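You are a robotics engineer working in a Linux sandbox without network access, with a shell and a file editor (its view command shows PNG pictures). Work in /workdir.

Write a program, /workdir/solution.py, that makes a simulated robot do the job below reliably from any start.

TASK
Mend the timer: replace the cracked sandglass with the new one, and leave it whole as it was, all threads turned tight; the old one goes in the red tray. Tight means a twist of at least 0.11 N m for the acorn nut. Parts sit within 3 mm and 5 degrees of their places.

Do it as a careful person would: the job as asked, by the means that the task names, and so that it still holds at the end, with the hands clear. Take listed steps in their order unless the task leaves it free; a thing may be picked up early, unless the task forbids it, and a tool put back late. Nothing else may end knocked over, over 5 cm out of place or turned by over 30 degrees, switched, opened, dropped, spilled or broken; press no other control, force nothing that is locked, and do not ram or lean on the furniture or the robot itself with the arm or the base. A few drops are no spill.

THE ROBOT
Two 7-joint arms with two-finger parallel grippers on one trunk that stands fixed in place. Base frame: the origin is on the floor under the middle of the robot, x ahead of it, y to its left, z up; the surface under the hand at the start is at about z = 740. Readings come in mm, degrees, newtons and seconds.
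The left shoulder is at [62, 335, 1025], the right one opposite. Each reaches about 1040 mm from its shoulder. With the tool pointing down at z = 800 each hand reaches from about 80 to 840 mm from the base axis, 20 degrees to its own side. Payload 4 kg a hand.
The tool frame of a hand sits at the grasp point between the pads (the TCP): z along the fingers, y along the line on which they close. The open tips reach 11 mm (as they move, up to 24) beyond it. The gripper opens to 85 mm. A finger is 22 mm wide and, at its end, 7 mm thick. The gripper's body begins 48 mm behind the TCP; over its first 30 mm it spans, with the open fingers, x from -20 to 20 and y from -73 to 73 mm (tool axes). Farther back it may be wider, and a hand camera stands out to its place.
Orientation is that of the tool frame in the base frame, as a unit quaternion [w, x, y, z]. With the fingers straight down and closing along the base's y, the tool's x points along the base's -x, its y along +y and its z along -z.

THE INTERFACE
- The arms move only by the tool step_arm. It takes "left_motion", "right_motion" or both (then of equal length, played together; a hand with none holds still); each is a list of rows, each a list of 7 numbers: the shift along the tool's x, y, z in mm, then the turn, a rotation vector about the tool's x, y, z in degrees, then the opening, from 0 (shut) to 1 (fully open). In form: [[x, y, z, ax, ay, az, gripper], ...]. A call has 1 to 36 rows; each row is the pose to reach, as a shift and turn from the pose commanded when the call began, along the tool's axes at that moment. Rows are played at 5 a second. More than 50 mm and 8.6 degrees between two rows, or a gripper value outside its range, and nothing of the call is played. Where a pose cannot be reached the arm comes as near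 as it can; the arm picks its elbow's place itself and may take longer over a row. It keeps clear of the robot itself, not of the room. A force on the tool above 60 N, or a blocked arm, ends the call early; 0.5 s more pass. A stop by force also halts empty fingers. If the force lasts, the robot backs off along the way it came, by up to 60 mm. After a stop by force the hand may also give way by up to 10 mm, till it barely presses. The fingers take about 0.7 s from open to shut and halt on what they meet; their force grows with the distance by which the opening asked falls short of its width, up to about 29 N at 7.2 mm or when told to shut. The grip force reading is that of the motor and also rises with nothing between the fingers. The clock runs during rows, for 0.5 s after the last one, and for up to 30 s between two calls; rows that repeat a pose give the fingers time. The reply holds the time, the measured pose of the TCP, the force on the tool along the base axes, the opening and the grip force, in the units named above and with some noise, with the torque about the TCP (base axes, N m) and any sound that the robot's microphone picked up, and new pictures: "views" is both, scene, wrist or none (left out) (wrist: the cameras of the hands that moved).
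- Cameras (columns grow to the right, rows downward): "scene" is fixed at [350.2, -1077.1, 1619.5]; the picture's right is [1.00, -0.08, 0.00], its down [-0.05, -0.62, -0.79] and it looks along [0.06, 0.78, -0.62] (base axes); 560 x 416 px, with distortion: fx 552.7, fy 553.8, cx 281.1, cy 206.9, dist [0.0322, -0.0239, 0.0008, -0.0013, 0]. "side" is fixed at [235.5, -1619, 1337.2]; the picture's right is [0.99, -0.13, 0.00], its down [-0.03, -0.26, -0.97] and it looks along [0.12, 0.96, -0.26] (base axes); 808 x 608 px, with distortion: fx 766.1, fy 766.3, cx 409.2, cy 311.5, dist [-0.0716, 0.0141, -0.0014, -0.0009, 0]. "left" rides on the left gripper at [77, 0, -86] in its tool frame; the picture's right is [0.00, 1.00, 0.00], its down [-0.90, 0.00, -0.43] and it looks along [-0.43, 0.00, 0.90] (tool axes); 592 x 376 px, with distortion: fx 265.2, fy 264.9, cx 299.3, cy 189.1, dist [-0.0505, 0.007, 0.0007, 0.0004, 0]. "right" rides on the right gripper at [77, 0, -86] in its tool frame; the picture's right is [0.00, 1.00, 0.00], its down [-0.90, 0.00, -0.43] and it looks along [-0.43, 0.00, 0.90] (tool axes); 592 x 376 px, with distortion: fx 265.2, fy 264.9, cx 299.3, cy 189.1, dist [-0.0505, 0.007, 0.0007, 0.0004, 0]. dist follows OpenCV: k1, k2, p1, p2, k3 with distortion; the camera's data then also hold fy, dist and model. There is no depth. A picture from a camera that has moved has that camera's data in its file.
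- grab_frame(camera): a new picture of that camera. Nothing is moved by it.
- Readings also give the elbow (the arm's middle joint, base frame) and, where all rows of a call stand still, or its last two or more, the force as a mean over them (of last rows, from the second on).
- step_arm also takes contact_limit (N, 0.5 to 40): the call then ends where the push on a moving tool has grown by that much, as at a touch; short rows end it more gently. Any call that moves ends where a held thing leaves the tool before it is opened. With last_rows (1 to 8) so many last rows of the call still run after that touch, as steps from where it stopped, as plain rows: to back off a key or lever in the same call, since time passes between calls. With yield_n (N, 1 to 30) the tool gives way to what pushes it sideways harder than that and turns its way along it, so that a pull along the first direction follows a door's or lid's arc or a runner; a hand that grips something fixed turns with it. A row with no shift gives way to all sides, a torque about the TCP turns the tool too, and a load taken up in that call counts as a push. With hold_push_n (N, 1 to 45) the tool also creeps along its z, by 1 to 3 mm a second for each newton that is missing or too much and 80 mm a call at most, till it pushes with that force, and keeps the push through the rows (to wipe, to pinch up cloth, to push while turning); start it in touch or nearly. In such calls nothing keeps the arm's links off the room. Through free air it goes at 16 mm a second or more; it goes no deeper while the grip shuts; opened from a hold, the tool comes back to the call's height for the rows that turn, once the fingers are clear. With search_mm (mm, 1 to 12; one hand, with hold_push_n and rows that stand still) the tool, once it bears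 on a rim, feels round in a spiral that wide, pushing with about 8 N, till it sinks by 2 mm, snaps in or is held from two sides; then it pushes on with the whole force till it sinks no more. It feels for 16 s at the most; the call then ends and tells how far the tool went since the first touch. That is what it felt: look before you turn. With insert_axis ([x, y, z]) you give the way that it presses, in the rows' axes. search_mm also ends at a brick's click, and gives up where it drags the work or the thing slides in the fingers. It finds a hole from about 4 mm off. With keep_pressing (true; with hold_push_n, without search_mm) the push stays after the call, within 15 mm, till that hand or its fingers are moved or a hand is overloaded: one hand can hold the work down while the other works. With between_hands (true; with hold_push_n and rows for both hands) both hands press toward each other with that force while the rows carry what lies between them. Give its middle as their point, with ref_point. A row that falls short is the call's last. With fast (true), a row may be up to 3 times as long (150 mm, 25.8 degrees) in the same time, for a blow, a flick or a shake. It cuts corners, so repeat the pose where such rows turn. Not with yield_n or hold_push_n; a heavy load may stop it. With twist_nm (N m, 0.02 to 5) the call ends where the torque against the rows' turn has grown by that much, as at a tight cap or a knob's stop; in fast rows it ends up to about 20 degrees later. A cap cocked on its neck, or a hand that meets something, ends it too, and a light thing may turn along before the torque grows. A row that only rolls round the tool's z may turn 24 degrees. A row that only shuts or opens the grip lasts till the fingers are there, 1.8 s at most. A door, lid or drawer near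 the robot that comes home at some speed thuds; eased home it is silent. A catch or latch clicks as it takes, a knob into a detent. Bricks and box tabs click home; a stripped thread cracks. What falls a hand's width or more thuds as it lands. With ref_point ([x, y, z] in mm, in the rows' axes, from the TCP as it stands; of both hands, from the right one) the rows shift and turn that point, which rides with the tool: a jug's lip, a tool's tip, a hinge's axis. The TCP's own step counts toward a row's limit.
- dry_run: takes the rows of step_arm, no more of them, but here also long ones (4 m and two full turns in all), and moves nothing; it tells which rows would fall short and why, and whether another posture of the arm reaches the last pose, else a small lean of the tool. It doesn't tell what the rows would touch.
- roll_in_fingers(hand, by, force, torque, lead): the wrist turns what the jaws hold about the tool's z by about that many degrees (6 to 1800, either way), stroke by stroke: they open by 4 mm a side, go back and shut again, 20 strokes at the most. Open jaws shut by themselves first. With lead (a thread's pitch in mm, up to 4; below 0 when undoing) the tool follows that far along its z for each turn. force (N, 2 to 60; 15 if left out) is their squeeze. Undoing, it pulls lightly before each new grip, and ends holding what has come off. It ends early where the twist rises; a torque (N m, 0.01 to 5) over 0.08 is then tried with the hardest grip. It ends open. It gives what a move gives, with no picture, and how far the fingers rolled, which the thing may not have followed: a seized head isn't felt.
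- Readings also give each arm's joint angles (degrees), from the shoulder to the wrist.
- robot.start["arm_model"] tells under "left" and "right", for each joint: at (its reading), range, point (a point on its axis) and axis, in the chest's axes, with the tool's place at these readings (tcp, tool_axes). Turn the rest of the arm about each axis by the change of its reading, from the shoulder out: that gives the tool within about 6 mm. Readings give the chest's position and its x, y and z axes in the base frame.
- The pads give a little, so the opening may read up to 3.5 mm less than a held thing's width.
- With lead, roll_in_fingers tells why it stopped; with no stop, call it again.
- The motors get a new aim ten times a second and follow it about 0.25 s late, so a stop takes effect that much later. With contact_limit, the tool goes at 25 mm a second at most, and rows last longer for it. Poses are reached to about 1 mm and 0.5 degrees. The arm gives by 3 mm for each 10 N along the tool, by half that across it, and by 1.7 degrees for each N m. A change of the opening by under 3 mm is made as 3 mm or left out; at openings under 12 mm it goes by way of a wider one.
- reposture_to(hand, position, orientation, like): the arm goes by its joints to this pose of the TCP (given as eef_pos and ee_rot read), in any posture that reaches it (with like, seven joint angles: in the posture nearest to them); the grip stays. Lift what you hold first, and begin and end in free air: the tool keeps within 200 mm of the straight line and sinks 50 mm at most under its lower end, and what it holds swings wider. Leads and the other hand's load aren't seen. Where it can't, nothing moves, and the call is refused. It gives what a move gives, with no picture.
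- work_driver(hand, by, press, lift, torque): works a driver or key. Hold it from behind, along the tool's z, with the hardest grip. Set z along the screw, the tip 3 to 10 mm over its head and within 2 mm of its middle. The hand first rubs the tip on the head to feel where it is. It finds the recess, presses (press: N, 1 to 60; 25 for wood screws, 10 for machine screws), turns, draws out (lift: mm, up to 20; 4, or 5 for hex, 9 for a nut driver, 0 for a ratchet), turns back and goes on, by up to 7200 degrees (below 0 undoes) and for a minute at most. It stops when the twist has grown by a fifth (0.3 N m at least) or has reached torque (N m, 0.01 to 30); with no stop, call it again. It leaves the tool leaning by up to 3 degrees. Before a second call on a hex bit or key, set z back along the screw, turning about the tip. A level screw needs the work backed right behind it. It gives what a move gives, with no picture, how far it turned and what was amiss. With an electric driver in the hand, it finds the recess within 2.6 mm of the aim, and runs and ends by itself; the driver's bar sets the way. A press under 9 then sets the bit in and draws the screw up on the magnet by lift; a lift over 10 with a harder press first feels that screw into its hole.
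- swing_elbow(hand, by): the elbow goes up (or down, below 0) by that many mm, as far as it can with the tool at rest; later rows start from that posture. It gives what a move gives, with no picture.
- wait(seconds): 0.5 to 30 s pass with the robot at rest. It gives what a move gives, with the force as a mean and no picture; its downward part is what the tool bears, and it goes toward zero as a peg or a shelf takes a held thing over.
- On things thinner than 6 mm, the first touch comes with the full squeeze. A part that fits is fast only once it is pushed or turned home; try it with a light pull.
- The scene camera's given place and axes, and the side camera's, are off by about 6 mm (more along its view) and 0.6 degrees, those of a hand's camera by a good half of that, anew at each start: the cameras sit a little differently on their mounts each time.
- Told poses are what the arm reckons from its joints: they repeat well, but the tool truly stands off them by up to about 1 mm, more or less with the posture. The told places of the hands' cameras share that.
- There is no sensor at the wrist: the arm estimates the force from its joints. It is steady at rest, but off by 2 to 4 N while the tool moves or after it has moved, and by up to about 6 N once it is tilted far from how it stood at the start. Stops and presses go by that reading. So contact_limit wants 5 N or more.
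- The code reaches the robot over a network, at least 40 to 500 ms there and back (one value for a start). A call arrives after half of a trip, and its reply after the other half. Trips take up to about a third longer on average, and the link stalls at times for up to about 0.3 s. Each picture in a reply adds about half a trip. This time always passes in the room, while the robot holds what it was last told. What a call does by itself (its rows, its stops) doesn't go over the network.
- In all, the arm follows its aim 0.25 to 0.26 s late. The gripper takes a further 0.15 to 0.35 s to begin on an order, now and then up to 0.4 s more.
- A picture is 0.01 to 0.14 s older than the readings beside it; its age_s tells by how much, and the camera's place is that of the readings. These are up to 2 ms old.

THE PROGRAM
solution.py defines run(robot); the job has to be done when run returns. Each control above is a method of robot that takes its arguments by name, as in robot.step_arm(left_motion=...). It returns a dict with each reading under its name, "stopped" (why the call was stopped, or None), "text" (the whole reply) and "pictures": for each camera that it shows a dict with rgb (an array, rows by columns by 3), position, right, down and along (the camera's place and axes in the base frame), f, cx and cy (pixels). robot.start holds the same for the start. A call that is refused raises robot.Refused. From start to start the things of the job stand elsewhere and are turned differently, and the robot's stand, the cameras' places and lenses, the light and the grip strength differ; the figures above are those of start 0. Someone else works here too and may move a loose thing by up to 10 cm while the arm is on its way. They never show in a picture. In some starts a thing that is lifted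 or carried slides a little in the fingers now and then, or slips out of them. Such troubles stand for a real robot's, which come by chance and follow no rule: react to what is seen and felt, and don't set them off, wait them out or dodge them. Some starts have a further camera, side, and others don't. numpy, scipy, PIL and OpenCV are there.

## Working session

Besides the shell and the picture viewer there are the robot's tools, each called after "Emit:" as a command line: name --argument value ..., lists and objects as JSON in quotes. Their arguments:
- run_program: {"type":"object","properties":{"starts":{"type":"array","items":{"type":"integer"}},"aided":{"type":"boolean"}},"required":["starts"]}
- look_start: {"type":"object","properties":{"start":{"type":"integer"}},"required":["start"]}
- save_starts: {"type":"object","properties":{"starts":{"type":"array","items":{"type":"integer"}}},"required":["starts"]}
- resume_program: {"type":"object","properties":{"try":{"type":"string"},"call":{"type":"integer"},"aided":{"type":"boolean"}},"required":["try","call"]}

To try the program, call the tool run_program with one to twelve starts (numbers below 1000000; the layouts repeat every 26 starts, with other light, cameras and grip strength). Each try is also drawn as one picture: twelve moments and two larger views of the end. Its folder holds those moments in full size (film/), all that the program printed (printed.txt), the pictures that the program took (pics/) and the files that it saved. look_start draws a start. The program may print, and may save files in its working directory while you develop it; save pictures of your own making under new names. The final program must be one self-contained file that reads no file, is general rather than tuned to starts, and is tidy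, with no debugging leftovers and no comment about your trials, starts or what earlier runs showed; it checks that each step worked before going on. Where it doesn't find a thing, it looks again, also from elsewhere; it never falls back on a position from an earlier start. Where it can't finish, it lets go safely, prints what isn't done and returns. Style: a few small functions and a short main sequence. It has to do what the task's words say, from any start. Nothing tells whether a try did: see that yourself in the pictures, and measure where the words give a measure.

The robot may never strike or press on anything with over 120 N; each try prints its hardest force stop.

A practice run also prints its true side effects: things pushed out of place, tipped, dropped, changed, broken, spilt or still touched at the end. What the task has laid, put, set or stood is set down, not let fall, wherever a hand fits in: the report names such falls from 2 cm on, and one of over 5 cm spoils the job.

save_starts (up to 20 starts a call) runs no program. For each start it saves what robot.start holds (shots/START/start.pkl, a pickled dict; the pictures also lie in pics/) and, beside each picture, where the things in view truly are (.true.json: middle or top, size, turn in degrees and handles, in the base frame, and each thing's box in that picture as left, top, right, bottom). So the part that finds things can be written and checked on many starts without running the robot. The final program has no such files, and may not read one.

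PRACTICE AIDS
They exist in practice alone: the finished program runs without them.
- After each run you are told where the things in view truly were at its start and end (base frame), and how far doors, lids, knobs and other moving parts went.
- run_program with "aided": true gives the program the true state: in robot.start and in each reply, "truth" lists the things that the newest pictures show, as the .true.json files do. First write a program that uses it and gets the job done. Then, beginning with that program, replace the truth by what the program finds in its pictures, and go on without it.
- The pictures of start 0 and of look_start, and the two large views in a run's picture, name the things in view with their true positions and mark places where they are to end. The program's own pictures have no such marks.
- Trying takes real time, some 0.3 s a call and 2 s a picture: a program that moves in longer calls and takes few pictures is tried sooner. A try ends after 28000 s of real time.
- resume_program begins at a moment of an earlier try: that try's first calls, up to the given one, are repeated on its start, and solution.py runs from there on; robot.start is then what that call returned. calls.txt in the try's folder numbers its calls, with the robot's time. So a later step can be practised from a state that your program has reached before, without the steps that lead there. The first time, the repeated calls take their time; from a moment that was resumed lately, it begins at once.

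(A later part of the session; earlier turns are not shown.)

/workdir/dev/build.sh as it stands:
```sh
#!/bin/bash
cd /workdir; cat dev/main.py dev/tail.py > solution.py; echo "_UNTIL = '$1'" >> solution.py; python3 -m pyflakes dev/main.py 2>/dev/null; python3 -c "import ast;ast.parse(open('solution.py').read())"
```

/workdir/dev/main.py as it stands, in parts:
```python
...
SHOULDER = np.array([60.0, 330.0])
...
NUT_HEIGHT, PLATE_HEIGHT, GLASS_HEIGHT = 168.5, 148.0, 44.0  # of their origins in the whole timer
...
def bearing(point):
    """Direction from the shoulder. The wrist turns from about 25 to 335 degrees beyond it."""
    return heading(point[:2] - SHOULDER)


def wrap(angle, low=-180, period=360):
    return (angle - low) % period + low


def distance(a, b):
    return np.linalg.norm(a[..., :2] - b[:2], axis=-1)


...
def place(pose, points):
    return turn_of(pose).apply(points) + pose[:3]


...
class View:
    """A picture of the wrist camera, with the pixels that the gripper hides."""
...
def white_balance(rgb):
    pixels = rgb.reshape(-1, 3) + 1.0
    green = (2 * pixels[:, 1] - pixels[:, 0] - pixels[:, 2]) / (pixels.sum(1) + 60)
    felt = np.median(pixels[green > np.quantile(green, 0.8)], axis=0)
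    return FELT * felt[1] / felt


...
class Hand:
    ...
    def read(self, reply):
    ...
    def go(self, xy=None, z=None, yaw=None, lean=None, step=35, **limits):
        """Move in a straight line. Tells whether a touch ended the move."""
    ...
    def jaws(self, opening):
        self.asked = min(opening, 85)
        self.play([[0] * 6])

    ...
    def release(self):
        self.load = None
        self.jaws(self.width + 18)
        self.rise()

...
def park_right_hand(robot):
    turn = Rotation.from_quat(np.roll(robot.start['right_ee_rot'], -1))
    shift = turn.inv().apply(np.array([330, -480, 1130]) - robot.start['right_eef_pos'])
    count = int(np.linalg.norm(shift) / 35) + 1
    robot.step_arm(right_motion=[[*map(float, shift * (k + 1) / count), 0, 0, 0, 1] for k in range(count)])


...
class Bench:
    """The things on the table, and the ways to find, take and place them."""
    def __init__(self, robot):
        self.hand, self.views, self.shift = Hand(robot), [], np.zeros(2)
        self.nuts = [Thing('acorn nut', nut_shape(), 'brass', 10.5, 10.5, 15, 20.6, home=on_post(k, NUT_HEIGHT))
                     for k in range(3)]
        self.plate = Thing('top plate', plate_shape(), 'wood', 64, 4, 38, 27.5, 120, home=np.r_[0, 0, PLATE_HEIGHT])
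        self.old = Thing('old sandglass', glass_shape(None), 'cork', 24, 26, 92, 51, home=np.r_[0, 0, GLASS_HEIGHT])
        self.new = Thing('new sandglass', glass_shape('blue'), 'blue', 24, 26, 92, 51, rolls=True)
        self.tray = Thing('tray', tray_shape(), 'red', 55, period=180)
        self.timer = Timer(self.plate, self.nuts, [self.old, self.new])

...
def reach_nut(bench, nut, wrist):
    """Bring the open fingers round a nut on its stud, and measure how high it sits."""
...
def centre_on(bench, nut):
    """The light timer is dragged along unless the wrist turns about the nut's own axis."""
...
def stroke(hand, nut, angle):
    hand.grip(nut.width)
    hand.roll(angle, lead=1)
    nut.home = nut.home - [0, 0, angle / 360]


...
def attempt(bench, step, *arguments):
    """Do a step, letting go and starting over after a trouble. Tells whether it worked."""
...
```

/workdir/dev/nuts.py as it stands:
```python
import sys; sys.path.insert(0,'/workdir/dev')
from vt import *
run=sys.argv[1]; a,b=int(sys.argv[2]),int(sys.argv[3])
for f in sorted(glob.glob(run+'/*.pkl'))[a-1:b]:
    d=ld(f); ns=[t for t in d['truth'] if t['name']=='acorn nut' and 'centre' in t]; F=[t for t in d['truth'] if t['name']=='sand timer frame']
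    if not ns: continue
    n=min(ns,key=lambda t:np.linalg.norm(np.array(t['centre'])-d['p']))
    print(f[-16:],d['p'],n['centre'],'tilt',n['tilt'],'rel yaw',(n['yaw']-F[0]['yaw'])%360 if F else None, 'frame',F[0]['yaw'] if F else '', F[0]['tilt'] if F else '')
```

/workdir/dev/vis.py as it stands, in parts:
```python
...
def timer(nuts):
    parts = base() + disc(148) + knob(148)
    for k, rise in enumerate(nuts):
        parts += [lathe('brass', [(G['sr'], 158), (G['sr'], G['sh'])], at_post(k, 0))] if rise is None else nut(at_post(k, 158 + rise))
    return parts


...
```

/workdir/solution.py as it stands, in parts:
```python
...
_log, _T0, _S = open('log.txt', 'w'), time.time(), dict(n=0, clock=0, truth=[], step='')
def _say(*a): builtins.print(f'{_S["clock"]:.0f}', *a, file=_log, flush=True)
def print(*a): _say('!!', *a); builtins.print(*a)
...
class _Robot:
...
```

View /tmp/m.png

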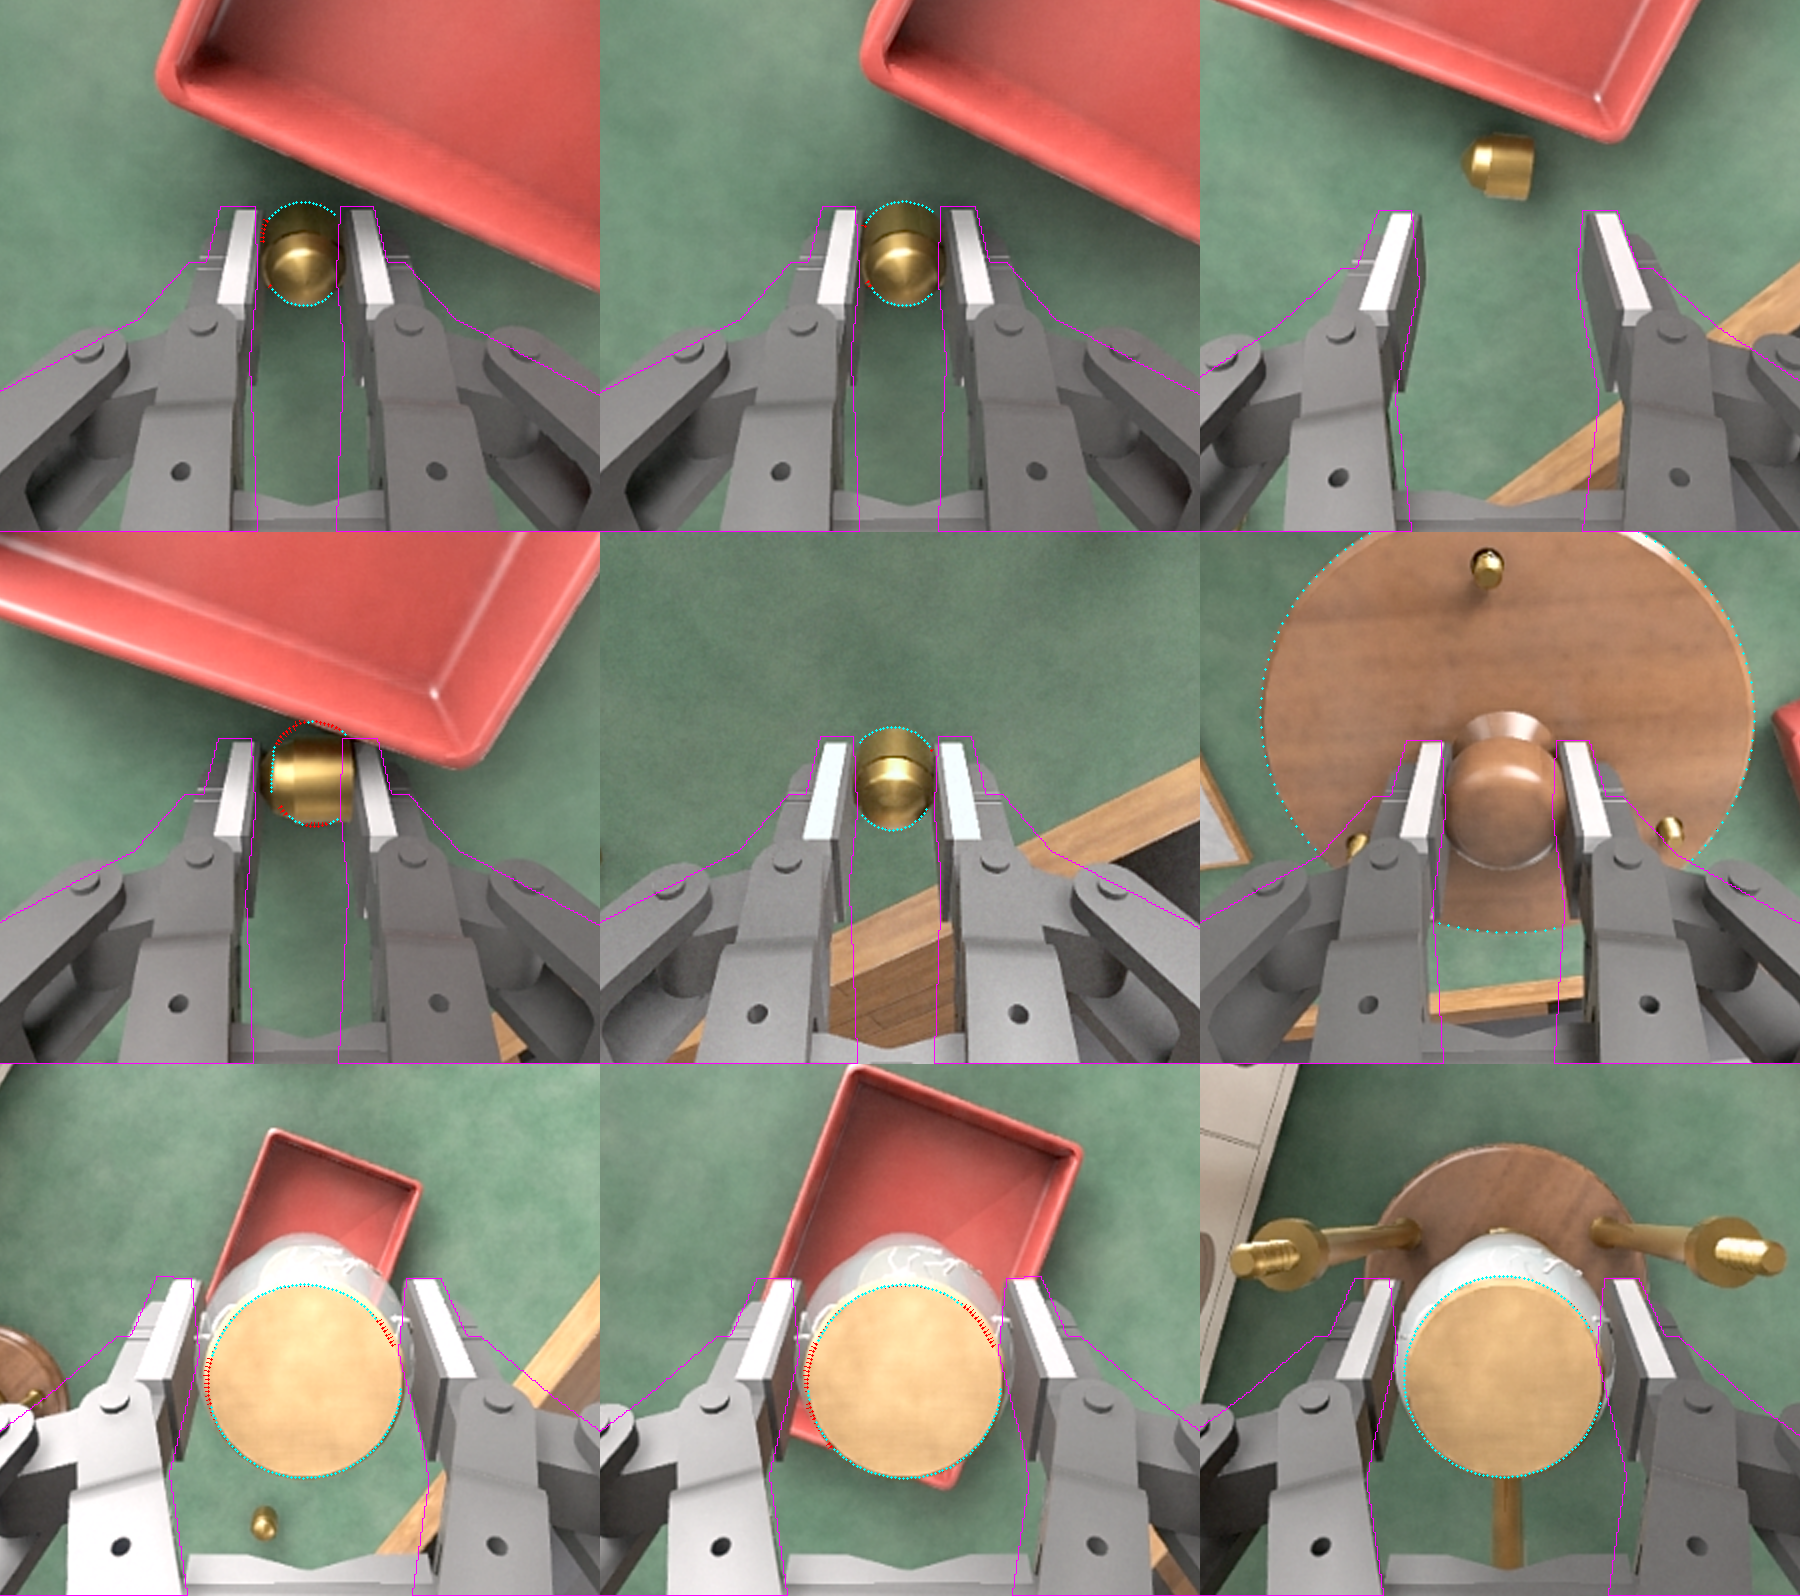

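```bash
cd /workdir; f(){ sed 's/stopped in row/row/; s/(left hand): the force on the tool changed.*//; s/ tilt 0//; s/acorn nut/nut/; s/sandglass/g/' | cut -c1-200; }; echo 57; awk '/== stand_new/{p=1} /== unscrew/{p=0} p' runs/012_start57/log.txt | f; echo 68;  awk '/== discard/{p=1} /== insert/{p=0} p' runs/012_start68/log.txt | f | head -24; awk '/== replace/{p=1} /== screw/{p=0} p' runs/012_start68/log.txt | f | head -8;  echo 65; head -8 runs/012_start65/log.txt | f
```

```text
57
31 == stand_new_glass 60
38  #9 spot new g [365.7 305.8 766.2 264.3] m 0.78 err [-1.1 -0.3  1.2] tilt 90 hand [289.8 314.2 963.9] 359 0 j3 -17.5
43  #10 spot new g [366.7 305.5 765.8 264.3] m 0.75 err [-0.1 -0.6  0.8] tilt 90 hand [288.8 313.9 815.3] 358 -0 j3 -106.2
48  #11 held new g [-79.1  -0.2   1.7] [765.3  90.6  -0.1] m 0.73 err [ 0.9 -0.9 -0.1] tilt 90
65    SHORT [515.8 450.6] 905.0819029457457 90.00005731308808 -90.63348295965201 at [515.6 447.8 945.9] 90 -27 [-175.4, -61.5, -94.0, 80.4, -69.1, 117.6, 163.0]
66    SHORT [515.8 450.6] 885.0819154913485 90.19587597792389 -90.6332063567222 at [515.2 446.7 945.7] 90 -27 [-175.2, -61.4, -94.0, 80.7, -69.1, 117.4, 163.0]
66  #12 held new g [-79.   -0.9   4.2] [905.5  61.   -0.3] m 0.91 err [ 1.   0.7 -0.6] tilt 61
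67    SHORT [515.1 450.1] 859.0909137648437 90.19587597792389 -88.44127240697918 at [515.1 445.7 945.1] 90 -28 [-175.5, -61.4, -94.4, 81.0, -69.3, 117.6, 163.4]
68 !! stand_new_glass: the arm does not get there
69    SHORT None 990.0818429147103 None None at [512.9 440.6 981.7] 90 -28 [-175.5, -56.2, -96.7, 78.5, -65.5, 117.8, 159.6]
70    SHORT None 1060 None None at [ 512.4  438.5 1007.2] 90 -28 [-175.4, -52.6, -98.5, 76.0, -62.7, 117.6, 156.2]
70 !! letting go: it found no way there; nothing moved
72    SOUND ['heard: thud']
72  #13 held new g [-79.   -0.9   4.2] [984.2  88.1  -0.2] m 0.09 err [  4.6 103.7 219.5] tilt 88
72  search new g 1 True [515.2 412.8 766.   90.    0.   -5.8] m 0.63 err [ 2.2 -1.   0. ] tilt 88
72  #13 spot new g [515.2 412.8 766.   -5.8] m 0.63 err [ 2.2 -1.   0. ] tilt 88 hand [513.  438.7 988.9] 77 -0 j3 -90.8
77  #14 held new g [-79.   -0.9   4.2] [1162.7   88.4   -0.3] m 0.11 err [  3.2   0.1 397.8] tilt 88
77  search new g 1 True [515.  413.8 765.9  90.    0.  -10.6] m 0.75 err [-1.1  0.4 -0.1] tilt 88
77  #14 spot new g [515.  413.8 765.9 -10.6] m 0.75 err [-1.1  0.4 -0.1] tilt 88 hand [ 507.2  335.4 1167. ] 83 -0 j3 -94.0
80  #15 held new g [-79.   -0.9   4.2] [810.4  88.2  -0.3] m 0.13 err [-0.2  2.3 45.6] tilt 88
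80  search new g 1 False
86  #16 held new g [-79.   -0.9   4.2] [1124.4   88.6    0.1] m 0.15 err [-104.2 -451.2  359.4] tilt 88
90  #17 held new g [-79.   -0.9   4.2] [1125.1   88.3   -0.2] m 0.16 err [ -72.9 -189.7  360.2] tilt 88
92  #18 held new g [-79.   -0.9   4.2] [1126.2   88.3   -0.1] m 0.11 err [-95.4  57.7 361.4] tilt 88
92  search new g 3 True [515.6 413.4 765.9  90.    0.  350.3] m 0.72 err [ 0.1 -0.  -0.1] tilt 88
92  #18 spot new g [515.6 413.4 765.9 350.3] m 0.72 err [ 0.1 -0.  -0.1] tilt 88 hand [ 384.7  405.1 1130.6] 32 -0 j3 -98.6
92 !! stand_new_glass: the new g has moved
97    SHORT None 1308.468045006818 None None at [ 384.6  405.3 1277. ] 45 0 [-175.7, -8.4, -151.6, 54.8, -4.5, 117.6, 156.8]
97    SHORT None 1308.468045006818 None None at [ 384.6  405.2 1277.9] 45 0 [-175.8, -8.5, -151.5, 54.5, -4.6, 117.9, 156.8]
114  #19 held new g [-79.   -0.9   4.2] [807.4   0.   -0.1] m 0.14 err [  90.6 -271.    80.4] tilt 88
134 == draw_timer_near 243
68
527 == discard_old_glass 1450
532  #52 spot timer [603.7   0.1 740.   39.8] m 0.84 err [ 0.6  0.9 -0. ] dyaw -0.2 hand [605.5  -0.  965.2] 161 -25 j3 1.7
533  #53 spot timer [603.7  -0.1 740.   39.8] m 0.88 err [0.6 0.7 0. ] dyaw -0.2 hand [603.7  -0.4 925.9] 161 -25 j3 2.2
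538  #54 held old g [-40.6  -0.2  88. ] [779.1  -1.8  -0.2] m 0.79 err [-0.8  1.6 -4.9]
545  #55 held old g [-39.   -0.3  88.4] [944.9  -2.8  -0.2] m 0.78 err [ 0.2  0.2 -5.2]
545  search tray 1 True [ 542.6 -261.2  740.6    0.     0.    51. ] m 0.11 err [ 31.6 -24.2   0.6]
545  #55 spot tray [ 542.6 -261.2  740.6   51. ] m 0.11 err [ 31.6 -24.2   0.6] hand [ 549.8 -238.4 1041.4] 180 -25 j3 9.3
547  #56 held old g [-37.4  -0.5  88.5] [945.2  -3.2  -0.4] m 0.83 err [ 0.6  0.1 -3.9]
547  search tray 1 False
552  #57 held old g [-35.8  -0.3  85. ] [1044.5   23.4   -0.4] m 0.94 err [-1.4  0.4 -0.7] tilt 25
555  #58 held old g [-36.   -0.4  85. ] [1045.2   23.5   -0.5] m 0.72 err [-0.1 -1.2 -1. ] tilt 25
558  #59 held old g [-36.2  -0.5  84.8] [1044.9   23.1    0.4] m 0.86 err [-0.9 -0.6 -1.2] tilt 25
558  search tray 3 True [ 523.7 -247.2  740.5    0.     0.    51. ] m 0.63 
558  #59 spot tray [ 523.7 -247.2  740.5   51. ] m 0.63  hand [ 384.6  406.  1129.9] 32 -0 j3 14.2
563    SHORT [ 523.7 -247.2] 1034.7452041251463 128.77492488810503 None at [ 503.4 -155.6 1050.2] 117 -1 [47.6, 62.1, 7.0, 1.6, -7.0, 115.7, 15.9]
563  #60 held old g [-36.8  -0.7  84.7] [965.1  23.2  -0.5] m 0.81 err [ 0.7 -1.  -1. ] tilt 25
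563  #60 spot tray [ 517.8 -241.4  739.6   51. ] m 0.72 err [ 6.8 -4.4 -0.4] hand [ 503.4 -155.6 1050.2] 164 -1 j3 7.0
564    SHORT [ 517.8 -241.4] 1034.8569534233716 128.70231037729064 None at [ 503.6 -155.6 1049.8] 117 -1 [47.6, 62.1, 7.0, 1.6, -7.0, 115.7, 15.9]
564  #61 held old g [-37.1  -0.8  88.7] [960.7  20.7  -0.6] m 0.73 err [ 0.1  0.7 -4.8] tilt 25
564  #61 spot tray [ 517.8 -241.4  739.6   51. ] m 0.70 err [ 6.8 -4.4 -0.4] hand [ 503.6 -155.6 1049.8] 164 -1 j3 7.0
564 !! discard_old_glass: the hand does not get to the tray
575  #62 held old g [-35.5  -0.9  84.8] [810.7   1.8  -0.4] m 0.98 err [ 1.3  1.  -0.3] tilt 4
580    stop [619.8, 258.7, 858.7] [0.9, -0.7, 1.7] row 12 
591  #63 spot old g [615.6 261.1 764.2  83. ] m 0.94 err [-0.4  1.6 -1.8] hand [620.9 258.8 965.3] 180 -25 j3 2.8
650 == replace_plate 1718
654  #76 spot top plate [571.9 640.3 743.2  61.4] m 0.86 err [-0.   0.3 -0.3] dyaw 0.4 hand [571.8 639.8 965.6] 180 -0 j3 14.0
656  search top plate 1 True [606.7 567.1 743.4   0.    0.   61.2] m 0.88 err [-0.3 -0.9 -0.1] dyaw 0.2
656  #77 spot top plate [606.7 567.1 743.4  61.2] m 0.88 err [-0.3 -0.9 -0.1] dyaw 0.2 hand [571.9 640.4 830.9] 180 -0 j3 12.7
656 !! replace_plate: the top plate has moved
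668  #78 spot top plate [609.5 561.9 743.3  61.3] m 0.95 err [-0.5 -0.1 -0.2] dyaw 0.3 hand [606.7 567.6 963.3] 188 0 j3 15.9
670  #79 spot top plate [609.8 562.  743.8  61.2] m 0.94 err [-0.2  0.   0.3] dyaw 0.2 hand [609.6 561.6 831.6] 188 0 j3 14.2
675  #80 held top plate [-0.  -0.3 37.6] [744.   -0.2  -0.1] m 0.98 err [-0.3  0.9 -0.5] dyaw 0.2
65
4 == calibrate_camera 5
6    SHORT [ 400. -110.] 1130 0 0 at [ 413.3   44.1 1111.2] 0 0 [175.4, -40.5, 91.2, 72.7, 41.7, 102.1, 106.8]
13  search timer 3 False
13 !! calibrate_camera: the timer is nowhere to be seen
37  search timer 3 True [623.5 110.9 742.9   0.    0.   11. ] m 0.15 err [  0.5 -10.1   2.9] dyaw 2.0
44  search timer 1 True [615.7 117.9 747.1   0.    0.    8.8] m 0.10 err [-7.3 -3.1  7.1] dyaw -0.2
44  #7 spot timer [615.7 117.9 747.1   8.8] m 0.10 err [-7.3 -3.1  7.1] dyaw -0.2 hand [624.1 111.1 964. ] 45 0 j3 -16.3
48 mount [ 0.2 -3.9  7.  -3.6 -1.3 -0.7] 0.56
```

```bash
cd /workdir; f(){ sed 's/stopped in row/row/; s/(left hand): the force on the tool changed.*//; s/ tilt 0//; s/acorn nut/nut/; s/sandglass/g/' | cut -c1-150; }; echo 52; awk '/== screw_on/{p++} p==1' runs/012_start52/log.txt | grep -v zfit | f | head -52; python3 dev/nuts.py runs/012_start52 68 86
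```

```text
52
532 == screw_on 1382
535  #65 spot nut [ 350.6  192.   751.7 -122.5] m 0.88 err [-0.4  0.   1.2] hand [351.6 192.1 964.5] 180 0 j3 57.1
537  #66 spot nut [ 351.4  191.7  751.7 -122.5] m 0.90 err [ 0.4 -0.3  1.2] hand [351.7 192.7 817.4] 180 0 j3 41.1
542  #67 held nut [ 0.7  0.2 15.4] [751.7   0.   -0.1] m 0.95 err [0.7 0.1 1.2]
549  #68 held nut [ 0.7  0.2 15.3] [948.5   0.5   0.2] m 0.90 err [0.4 0.5 1. ] tilt 1
549  #68 spot timer [343.4 -38.9 739.9 -15.6] m 0.69 err [ 0.4 -0.9 -0.1] dyaw 0.4 hand [224.4 -54.4 963.8] 344 -1 j3 74.8
552  #69 held nut [ 0.7  0.2 15. ] [931.1   0.1  -0.2] m 0.82 err [0.1 1.1 1.6]
552  #69 spot timer [343.4 -38.9 739.9 -15.7] m 0.85 err [ 0.4 -0.9 -0.1] dyaw 0.3 hand [356.    8.3 946.1] 324 -0 j3 69.8
553  #70 held nut [ 0.7  0.2 15.5] [919.8  -0.   -0.4] m 0.82 err [0.4 1.2 1.3]
553  #70 spot timer [343.3 -39.  739.9 -15.7] m 0.61 err [ 0.3 -1.  -0.1] dyaw 0.3 hand [357.2   9.4 935.3] 324 0 j3 68.9
556    stop [356.4, 7.6, 933.0] [0.9, -0.8, -1.4] row 7 
556  #71 held nut [ 0.7  0.2 15.1] [917.9   0.1  -0.3] m 0.80 err [0.5 0.4 1.4]
556  #71 spot timer [343.3 -39.  739.9 -15.7] m 0.65 err [ 0.3 -1.  -0.1] dyaw 0.3 hand [356.4   7.6 933. ] 324 -0 j3 68.7
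560  #72 held nut [ 0.7  0.2 15.5] [949.2  -0.2  -0.3] m 0.92 err [0.2 0.3 1.7]
560  #72 spot timer [343.4 -38.9 739.8 -15.8] m 0.67 err [ 0.4 -0.9 -0.2] dyaw 0.2 hand [224.1 -53.4 964.7] 344 0 j3 74.8
563  #73 held nut [ 0.7  0.2 14.5] [931.8   0.1  -0.3] m 0.84 err [-0.1  0.7  2.3]
563  #73 spot timer [343.4 -39.  739.8 -15.8] m 0.83 err [ 0.4 -1.  -0.2] dyaw 0.2 hand [356.8   9.9 946.3] 324 -0 j3 69.5
564  #74 held nut [ 0.7  0.2 14.5] [920.5   0.1  -0.3] m 0.86 err [-0.1  0.9  2. ]
564  #74 spot timer [343.4 -39.1 739.8 -15.8] m 0.75 err [ 0.4 -1.1 -0.2] dyaw 0.2 hand [356.8   9.1 935. ] 324 -0 j3 68.6
567    stop [356.8, 10.0, 931.1] [0.7, 0.6, -1.6] row 8 
567  #75 held nut [ 0.7  0.2 15.1] [916.    0.2   0.2] m 0.82 err [0.8 0.8 1.5]
567  #75 spot timer [343.3 -39.1 739.8 -15.7] m 0.78 err [ 0.3 -1.1 -0.2] dyaw 0.3 hand [356.8  10.  931.1] 324 -0 j3 68.0
570  #76 held nut [ 0.7  0.2 15.9] [949.3   0.   -0. ] m 0.89 err [-0.1  0.8  1.8] tilt 8
570  search timer 1 True [345.3 -11.7 740.2   0.    0.  -14.4] m 0.75 err [ 0.3 -0.7  0.2] dyaw 0.6
570  #76 spot timer [345.3 -11.7 740.2 -14.4] m 0.75 err [ 0.3 -0.7  0.2] dyaw 0.6 hand [223.8 -53.  965.2] 343 -0 j3 74.1
572  #77 held nut [ 0.7  0.2 15.4] [949.3   0.1  -0.6] m 0.95 err [0.2 1.3 1.8] tilt 8
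572  #77 spot timer [345.1 -11.9 740.2 -14.5] m 0.81 err [ 0.1 -0.9  0.2] dyaw 0.5 hand [227.  -31.5 964.7] 344 -0 j3 76.5
575  #78 held nut [ 0.7  0.2 15. ] [931.1   0.1  -0.2] m 0.91 err [0.4 1.2 2.6] tilt 8
575  #78 spot timer [345.1 -12.  740.2 -14.5] m 0.87 err [ 0.1 -1.   0.2] dyaw 0.5 hand [356.3  34.4 946.1] 325 -0 j3 70.5
576  #79 held nut [ 0.7  0.2 15.2] [920.9   0.1  -0.2] m 0.87 err [0.4 1.  2.4] tilt 8
576  #79 spot timer [345.1 -12.1 740.2 -14.5] m 0.63 err [ 0.1 -1.1  0.2] dyaw 0.5 hand [358.3  35.2 936.1] 324 -0 j3 69.6
579    stop [357.3, 33.5, 933.3] [3.8, 1.1, -1.4] row 6 
579  #80 held nut [ 0.7  0.2 15.9] [917.4   0.1  -0.2] m 0.87 err [0.4 1.3 1.9] tilt 8
579  #80 spot timer [345.2 -12.1 740.2 -14.5] m 0.62 err [ 0.2 -1.1  0.2] dyaw 0.5 hand [357.3  33.5 933.3] 325 -0 j3 69.3
582  #81 held nut [ 0.7  0.2 16. ] [949.6  -0.2   0.2] m 0.95 err [0.4 1.3 1.1] tilt 8
582  #81 spot timer [345.1 -11.7 740.1 -14.6] m 0.77 err [ 0.1 -0.7  0.1] dyaw 0.4 hand [227.4 -32.4 965.6] 345 0 j3 75.8
585  #82 held nut [ 0.7  0.2 15.9] [930.4  -0.   -0.1] m 0.87 err [0.5 0.6 1.9] tilt 8
585  #82 spot timer [345.2 -11.7 740.1 -14.6] m 0.91 err [ 0.2 -0.7  0.1] dyaw 0.4 hand [358.4  35.8 946.3] 324 -0 j3 69.0
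587  #83 held nut [ 0.7  0.2 15.9] [920.3  -0.   -0.1] m 0.87 err [-0.   0.9  1.8] tilt 8
587  #83 spot timer [345.2 -11.8 740.1 -14.6] m 0.57 err [ 0.2 -0.8  0.1] dyaw 0.4 hand [358.9  36.1 936.2] 324 -0 j3 69.3
590    stop [359.0, 37.9, 931.9] [1.0, 2.4, 0.6] row 8 
590  #84 held nut [ 0.7  0.2 17.5] [914.4   0.5  -0.2] m 0.81 err [ 0.1 -0.2 -0.1]
590  #84 spot timer [345.2 -11.7 740.1 -14.5] m 0.41 err [-0.8 -2.7  0.1] dyaw -0.5 hand [359.   37.9 931.9] 324 -0 j3 69.1
602  #85 spot timer [346.6  -9.6 740.1 -14.1] m 0.85 err [ 0.6 -0.6  0.1] dyaw -0.1 hand [358.9  35.  930.8] 324 -0 j3 93.4
616  #86 spot timer [347.4  -8.7 740.2 -14.9] m 0.86 err [ 0.4 -0.7  0.2] dyaw 0.1 hand [359.   38.2 928.4] 324 0 j3 91.8
630  #87 spot timer [347.5  -7.8 740.1 -15. ] m 0.85 err [ 0.5 -0.8  0.1] dyaw 0.0 hand [359.9  38.9 928.1] 324 -0 j3 91.8
642  #88 spot timer [348.6  -5.7 740.1 -16.2] m 0.87 err [-0.4 -0.7  0.1] dyaw -0.2 hand [360.5  41.1 926.1] 323 0 j3 94.4
656  #89 spot timer [349.4  -4.1 740.2 -16.8] m 0.85 err [ 0.4 -0.1  0.2] dyaw 0.2 hand [363.1  42.1 925.9] 323 -0 j3 94.1
669  #90 spot timer [349.8  -3.3 740.3 -16.8] m 0.83 err [ 0.8 -0.3  0.3] dyaw 0.2 hand [363.3  43.  923.8] 323 0 j3 94.5
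683  #91 spot timer [350.6  -1.9 740.1 -17.8] m 0.84 err [ 0.6 -0.9  0.1] dyaw 0.2 hand [364.3  44.5 923.6] 323 -0 j3 94.0
703    stop [366.5, 46.3, 923.2] [1.4, -0.7, 1.1] the twist at the wrist rose to the torque asked for 172.0
706  #92 spot timer [350.6  -1.2 740.  -17.7] m 0.75 err [-0.4 -0.2  0. ] dyaw 0.3 hand [366.4  47.3 965. ] 185 0 j3 51.2
068_screw_on.pkl [224.4 -54.4 963.8] [224.0, -54.0, 948.0] tilt 1 rel yaw 129.0 frame -136.0 0
069_screw_on.pkl [356.    8.3 946.1] [356.0, 8.0, 930.0] tilt 0 rel yaw 129.0 frame -136.0 0
070_screw_on.pkl [357.2   9.4 935.3] [357.0, 9.0, 919.0] tilt 0 rel yaw 129.0 frame -136.0 0
071_screw_on.pkl [356.4   7.6 933. ] [356.0, 8.0, 917.0] tilt 0 rel yaw 129.0 frame -136.0 0
072_screw_on.pkl [224.1 -53.4 964.7] [224.0, -53.0, 948.0] tilt 0 rel yaw 129.0 frame -136.0 0
073_screw_on.pkl [356.8   9.9 946.3] [357.0, 10.0, 930.0] tilt 0 rel yaw 129.0 frame -136.0 0
074_screw_on.pkl [356.8   9.1 935. ] [357.0, 9.0, 919.0] tilt 0 rel yaw 129.0 frame -136.0 0
075_screw_on.pkl [356.8  10.  931.1] [356.0, 10.0, 915.0] tilt 0 rel yaw 129.0 frame -136.0 0
076_screw_on.pkl [223.8 -53.  965.2] [224.0, -53.0, 948.0] tilt 8 rel yaw 127.0 frame -135.0 0
077_screw_on.pkl [227.  -31.5 964.7] [227.0, -32.0, 948.0] tilt 8 rel yaw 130.0 frame -135.0 0
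078_screw_on.pkl [356.3  34.4 946.1] [356.0, 34.0, 929.0] tilt 8 rel yaw 130.0 frame -135.0 0
079_screw_on.pkl [358.3  35.2 936.1] [358.0, 35.0, 919.0] tilt 8 rel yaw 130.0 frame -135.0 0
080_screw_on.pkl [357.3  33.5 933.3] [357.0, 33.0, 916.0] tilt 8 rel yaw 130.0 frame -135.0 0
081_screw_on.pkl [227.4 -32.4 965.6] [227.0, -33.0, 949.0] tilt 8 rel yaw 130.0 frame -135.0 0
082_screw_on.pkl [358.4  35.8 946.3] [358.0, 36.0, 929.0] tilt 8 rel yaw 130.0 frame -135.0 0
083_screw_on.pkl [358.9  36.1 936.2] [359.0, 36.0, 919.0] tilt 8 rel yaw 130.0 frame -135.0 0
084_screw_on.pkl [359.   37.9 931.9] [359.0, 39.0, 915.0] tilt 0 rel yaw 128.0 frame -134.0 0
085_screw_on.pkl [358.9  35.  930.8] [359.0, 40.0, 914.0] tilt 0 rel yaw 201.0 frame -134.0 0
086_screw_on.pkl [359.   38.2 928.4] [360.0, 40.0, 913.0] tilt 0 rel yaw 273.0 frame -135.0 0
```

```bash
cd /workdir; cp dev/main.py dev/main_v2.py; dev/build.sh; cat >> solution.py <<'E'
def run(robot):
    robot = _Robot(robot); View.gain = white_balance(robot.start['pictures']['left']['rgb']); b = Bench(robot); hand = b.hand
    park_right_hand(robot); attempt(b, calibrate_camera)
    nut = min(b.nuts, key=lambda n: distance(place(b.timer.pose, n.home), SHOULDER))
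    def rel():
        ns = [t for t in _S['truth'] if t['name'] == 'acorn nut']; n = min(ns, key=lambda t: distance(np.array(t['centre']), hand.pos)); F = [t for t in _S['truth'] if t['name'] == 'sand timer frame'][0]
        return wrap(n['yaw'] - F['yaw']), F['yaw']
    reach_nut(b, nut, 200); centre_on(b, nut); builtins.print('init', rel(), end='; ')
    try:
        for tq in (0.08, 0.11, 0.14, 0.16, 0.2):
            centre_on(b, nut); stroke(hand, nut, -70); hand.jaws(33); centre_on(b, nut); a = rel()
            r = robot.roll_in_fingers(hand='left', by=150, force=30, torque=tq, lead=1); hand.read(r); _say(r['text'][-700:])
            nut.home[2] = NUT_HEIGHT; hand.jaws(33); hand.go(yaw=bearing(hand.pos) + 200); centre_on(b, nut)
            builtins.print(tq, a[0], '->', rel(), 'rolled', r.get('fingers rolled'), (r['stopped'] or '-')[-16:], end='; ')
    except Exception as e: builtins.print(repr(e))
    hand.release()
E
```

```text
(no output)
```

Emit:
run_program --starts '[63,58,57,52,55,61]' --aided true

```text
start 63: the program ran to its end; ended at 177 s after 87 calls; force stops 0; side effects: none; picture: runs/013_start63/film.png
truly, at the start (base frame, mm): sand timer frame middle [533.0, 217.0, 823.0], turned -136.0 degrees; new sandglass middle [512.0, 392.0, 813.0], turned 128.0 degrees; timer top plate middle [533.0, 217.0, 904.0], turned -136.0 degrees; acorn nut middle [567.0, 181.0, 909.0], turned -136.0 degrees; acorn nut middle [547.0, 265.0, 909.0], turned -136.0 degrees; acorn nut middle [484.0, 205.0, 909.0], turned -136.0 degrees; cracked sandglass middle [533.0, 217.0, 823.0], turned -136.0 degrees; red tray top [453.0, -61.0, 744.0], turned -59.0 degrees; red tray middle [453.0, -61.0, 755.0], turned -59.0 degrees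; glass board middle [462.0, 413.0, 744.0], turned -94.0 degrees
truly, at the end (base frame, mm): sand timer frame middle [530.0, 216.0, 823.0], turned -136.0 degrees; new sandglass middle [512.0, 392.0, 813.0], turned 128.0 degrees; timer top plate middle [530.0, 216.0, 904.0], turned -136.0 degrees; acorn nut middle [565.0, 180.0, 909.0], turned -136.0 degrees; acorn nut middle [544.0, 264.0, 909.0], turned -136.0 degrees; acorn nut middle [482.0, 204.0, 909.0], turned -147.0 degrees; cracked sandglass middle [530.0, 216.0, 823.0], turned -136.0 degrees; red tray top [453.0, -61.0, 744.0], turned -59.0 degrees; glass board middle [462.0, 413.0, 744.0], turned -94.0 degrees; red tray middle [453.0, -61.0, 755.0], turned -59.0 degrees; sand timer leaflet middle [848.0, 187.0, 873.0], turned -70.0 degrees
init (0.0, -136.0); 0.08 71.0 -> (0.0, -136.0) rolled 70.0 torque asked for; 0.11 72.0 -> (-8.0, -136.0) rolled 70.0 torque asked for; 0.14 44.0 -> (-10.0, -136.0) rolled 42.0 torque asked for; 0.16 44.0 -> (-11.0, -136.0) rolled 49.0 torque asked for; 0.2 43.0 -> (-11.0, -136.0) rolled 49.0 torque asked for;

start 58: the program ran to its end; ended at 169 s after 90 calls; force stops 0; side effects: none; picture: runs/013_start58/film.png
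truly, at the start (base frame, mm): sand timer frame middle [510.0, -5.0, 823.0], turned -70.0 degrees; new sandglass middle [375.0, 209.0, 765.0], turned -90.0 degrees; timer top plate middle [510.0, -5.0, 904.0], turned -70.0 degrees; acorn nut middle [557.0, 12.0, 909.0], turned -70.0 degrees; acorn nut middle [472.0, 27.0, 909.0], turned -70.0 degrees; acorn nut middle [502.0, -54.0, 909.0], turned -70.0 degrees; cracked sandglass middle [510.0, -5.0, 823.0], turned -70.0 degrees; red tray top [533.0, -250.0, 744.0], turned -80.0 degrees; red tray middle [533.0, -250.0, 755.0], turned -80.0 degrees
truly, at the end (base frame, mm): sand timer frame middle [509.0, -6.0, 823.0], turned -69.0 degrees; new sandglass middle [375.0, 209.0, 765.0], turned -90.0 degrees; timer top plate middle [509.0, -6.0, 904.0], turned -69.0 degrees; acorn nut middle [556.0, 12.0, 909.0], turned -69.0 degrees; acorn nut middle [470.0, 26.0, 909.0], turned -80.0 degrees; acorn nut middle [501.0, -55.0, 909.0], turned -69.0 degrees; cracked sandglass middle [509.0, -6.0, 823.0], turned -69.0 degrees; red tray top [533.0, -250.0, 744.0], turned -80.0 degrees; glass board middle [529.0, 195.0, 744.0], turned -83.0 degrees; red tray middle [533.0, -250.0, 755.0], turned -80.0 degrees; sand timer leaflet middle [870.0, 35.0, 873.0], turned -98.0 degrees
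init (0.0, -70.0); 0.08 71.0 -> (-2.0, -69.0) rolled 70.0 torque asked for; 0.11 68.0 -> (-6.0, -69.0) rolled 70.0 torque asked for; 0.14 48.0 -> (-10.0, -69.0) rolled 49.0 torque asked for; 0.16 47.0 -> (-10.0, -69.0) rolled 49.0 torque asked for; 0.2 47.0 -> (-11.0, -69.0) rolled 150.0 -;

start 57: the program ran to its end; ended at 209 s after 94 calls; force stops 0; side effects: none; picture: runs/013_start57/film.png
truly, at the start (base frame, mm): sand timer frame middle [377.0, 19.0, 823.0], turned -143.0 degrees; new sandglass middle [328.0, 310.0, 765.0], turned 84.0 degrees; timer top plate middle [377.0, 20.0, 904.0], turned -143.0 degrees; acorn nut middle [407.0, -21.0, 909.0], turned -143.0 degrees; acorn nut middle [396.0, 65.0, 909.0], turned -143.0 degrees; acorn nut middle [327.0, 13.0, 909.0], turned -143.0 degrees; cracked sandglass middle [377.0, 19.0, 823.0], turned -143.0 degrees; red tray top [469.0, -237.0, 744.0], turned -90.0 degrees; red tray middle [469.0, -237.0, 755.0], turned -90.0 degrees; glass board middle [482.0, 259.0, 744.0], turned -94.0 degrees
truly, at the end (base frame, mm): sand timer frame middle [373.0, 19.0, 823.0], turned -143.0 degrees; new sandglass middle [328.0, 310.0, 765.0], turned 84.0 degrees; timer top plate middle [373.0, 19.0, 904.0], turned -143.0 degrees; acorn nut middle [404.0, -21.0, 909.0], turned -143.0 degrees; acorn nut middle [393.0, 65.0, 909.0], turned -143.0 degrees; acorn nut middle [324.0, 13.0, 909.0], turned -156.0 degrees; cracked sandglass middle [373.0, 19.0, 823.0], turned -143.0 degrees; red tray top [469.0, -237.0, 744.0], turned -90.0 degrees; red tray middle [469.0, -237.0, 755.0], turned -90.0 degrees; glass board middle [482.0, 259.0, 744.0], turned -94.0 degrees
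init (0.0, -143.0); 0.08 71.0 -> (-4.0, -143.0) rolled 70.0 torque asked for; 0.11 67.0 -> (-6.0, -143.0) rolled 63.0 torque asked for; 0.14 63.0 -> (-13.0, -142.0) rolled 87.0 torque asked for; 0.16 46.0 -> (-13.0, -142.0) rolled 51.0 torque asked for; 0.2 51.0 -> (-13.0, -143.0) rolled 69.0 torque asked for;

start 52: the program ran to its end; ended at 167 s after 91 calls; force stops 0; side effects: none; picture: runs/013_start52/film.png
truly, at the start (base frame, mm): sand timer frame middle [346.0, -36.0, 823.0], turned -133.0 degrees; new sandglass middle [542.0, 189.0, 813.0], turned 55.0 degrees; timer top plate middle [346.0, -36.0, 904.0], turned -133.0 degrees; acorn nut middle [382.0, -71.0, 909.0], turned -133.0 degrees; acorn nut middle [357.0, 12.0, 909.0], turned -133.0 degrees; acorn nut middle [298.0, -51.0, 909.0], turned -133.0 degrees; cracked sandglass middle [346.0, -36.0, 823.0], turned -133.0 degrees; red tray top [473.0, -296.0, 744.0], turned -90.0 degrees; red tray middle [473.0, -296.0, 755.0], turned -90.0 degrees; glass board middle [492.0, 192.0, 744.0], turned -80.0 degrees
truly, at the end (base frame, mm): sand timer frame middle [345.0, -36.0, 823.0], turned -133.0 degrees; new sandglass middle [542.0, 189.0, 813.0], turned 55.0 degrees; timer top plate middle [345.0, -35.0, 904.0], turned -133.0 degrees; acorn nut middle [382.0, -69.0, 909.0], turned -133.0 degrees; acorn nut middle [356.0, 13.0, 909.0], turned -143.0 degrees; acorn nut middle [297.0, -51.0, 909.0], turned -133.0 degrees; cracked sandglass middle [345.0, -36.0, 823.0], turned -133.0 degrees; red tray top [473.0, -296.0, 744.0], turned -90.0 degrees; glass board middle [492.0, 192.0, 744.0], turned -80.0 degrees; red tray middle [473.0, -296.0, 755.0], turned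 -90.0 degrees
init (0.0, -133.0); 0.08 70.0 -> (-5.0, -133.0) rolled 70.0 torque asked for; 0.11 68.0 -> (-7.0, -133.0) rolled 70.0 torque asked for; 0.14 64.0 -> (-10.0, -133.0) rolled 70.0 torque asked for; 0.16 40.0 -> (-9.0, -133.0) rolled 48.0 torque asked for; 0.2 40.0 -> (-10.0, -133.0) rolled 48.0 torque asked for;

start 55: the program ran to its end; ended at 183 s after 85 calls; force stops 0; side effects: none; picture: runs/013_start55/film.png
truly, at the start (base frame, mm): sand timer frame middle [545.0, 46.0, 823.0], turned -142.0 degrees; new sandglass middle [419.0, 290.0, 813.0], turned 127.0 degrees; timer top plate middle [545.0, 46.0, 904.0], turned -142.0 degrees; acorn nut middle [576.0, 7.0, 909.0], turned -142.0 degrees; acorn nut middle [563.0, 93.0, 909.0], turned -142.0 degrees; acorn nut middle [496.0, 39.0, 909.0], turned -142.0 degrees; cracked sandglass middle [545.0, 46.0, 823.0], turned -142.0 degrees; red tray top [448.0, -200.0, 744.0], turned -80.0 degrees; red tray middle [448.0, -200.0, 755.0], turned -80.0 degrees; duster middle [597.0, -446.0, 763.0], its own corners [[653.0, -437.0, 741.0], [600.0, -534.0, 747.0], [556.0, -532.0, 741.0], [613.0, -338.0, 749.0]], 19% lying open; glass board middle [485.0, 319.0, 744.0], turned -107.0 degrees
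truly, at the end (base frame, mm): sand timer frame middle [543.0, 46.0, 823.0], turned -141.0 degrees; new sandglass middle [419.0, 290.0, 813.0], turned 127.0 degrees; timer top plate middle [543.0, 46.0, 904.0], turned -141.0 degrees; acorn nut middle [574.0, 7.0, 909.0], turned -141.0 degrees; acorn nut middle [561.0, 92.0, 909.0], turned -141.0 degrees; acorn nut middle [494.0, 38.0, 909.0], turned -157.0 degrees; cracked sandglass middle [543.0, 46.0, 823.0], turned -141.0 degrees; red tray top [448.0, -200.0, 744.0], turned -80.0 degrees; red tray middle [448.0, -200.0, 755.0], turned -80.0 degrees; glass board middle [485.0, 319.0, 744.0], turned -107.0 degrees; sand timer leaflet middle [795.0, 198.0, 873.0], turned -95.0 degrees
init (0.0, -142.0); 0.08 68.0 -> (-9.0, -142.0) rolled 70.0 torque asked for; 0.11 60.0 -> (-6.0, -141.0) rolled 61.0 torque asked for; 0.14 63.0 -> (-12.0, -141.0) rolled 70.0 torque asked for; 0.16 59.0 -> (-13.0, -141.0) rolled 70.0 torque asked for; 0.2 57.0 -> (-16.0, -141.0) rolled 70.0 torque asked for;

start 61: the program ran to its end; ended at 153 s after 83 calls; force stops 0; side effects: none; picture: runs/013_start61/film.png
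truly, at the start (base frame, mm): sand timer frame middle [452.0, -37.0, 823.0], turned -159.0 degrees; new sandglass middle [616.0, 194.0, 813.0], turned -19.0 degrees; timer top plate middle [451.0, -37.0, 904.0], turned -159.0 degrees; acorn nut middle [470.0, -84.0, 909.0], turned -159.0 degrees; acorn nut middle [483.0, 2.0, 909.0], turned -159.0 degrees; acorn nut middle [402.0, -30.0, 909.0], turned -159.0 degrees; cracked sandglass middle [452.0, -37.0, 823.0], turned -159.0 degrees; red tray top [538.0, -280.0, 744.0], turned -88.0 degrees; glass board middle [566.0, 198.0, 744.0], turned -90.0 degrees; red tray middle [538.0, -280.0, 755.0], turned -88.0 degrees
truly, at the end (base frame, mm): sand timer frame middle [449.0, -37.0, 823.0], turned -159.0 degrees; new sandglass middle [616.0, 194.0, 813.0], turned -19.0 degrees; timer top plate middle [449.0, -37.0, 904.0], turned -159.0 degrees; acorn nut middle [468.0, -84.0, 909.0], turned -159.0 degrees; acorn nut middle [481.0, 2.0, 909.0], turned -159.0 degrees; acorn nut middle [400.0, -30.0, 909.0], turned -170.0 degrees; cracked sandglass middle [449.0, -37.0, 823.0], turned -159.0 degrees; red tray top [538.0, -280.0, 744.0], turned -88.0 degrees; glass board middle [566.0, 198.0, 744.0], turned -90.0 degrees; red tray middle [538.0, -280.0, 755.0], turned -88.0 degrees
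init (0.0, -159.0); 0.08 70.0 -> (-6.0, -159.0) rolled 69.0 torque asked for; 0.11 64.0 -> (-9.0, -159.0) rolled 61.0 torque asked for; 0.14 62.0 -> (-8.0, -159.0) rolled 70.0 torque asked for; 0.16 62.0 -> (-8.0, -159.0) rolled 70.0 torque asked for; 0.2 62.0 -> (-11.0, -159.0) rolled 69.0 torque asked for;
```

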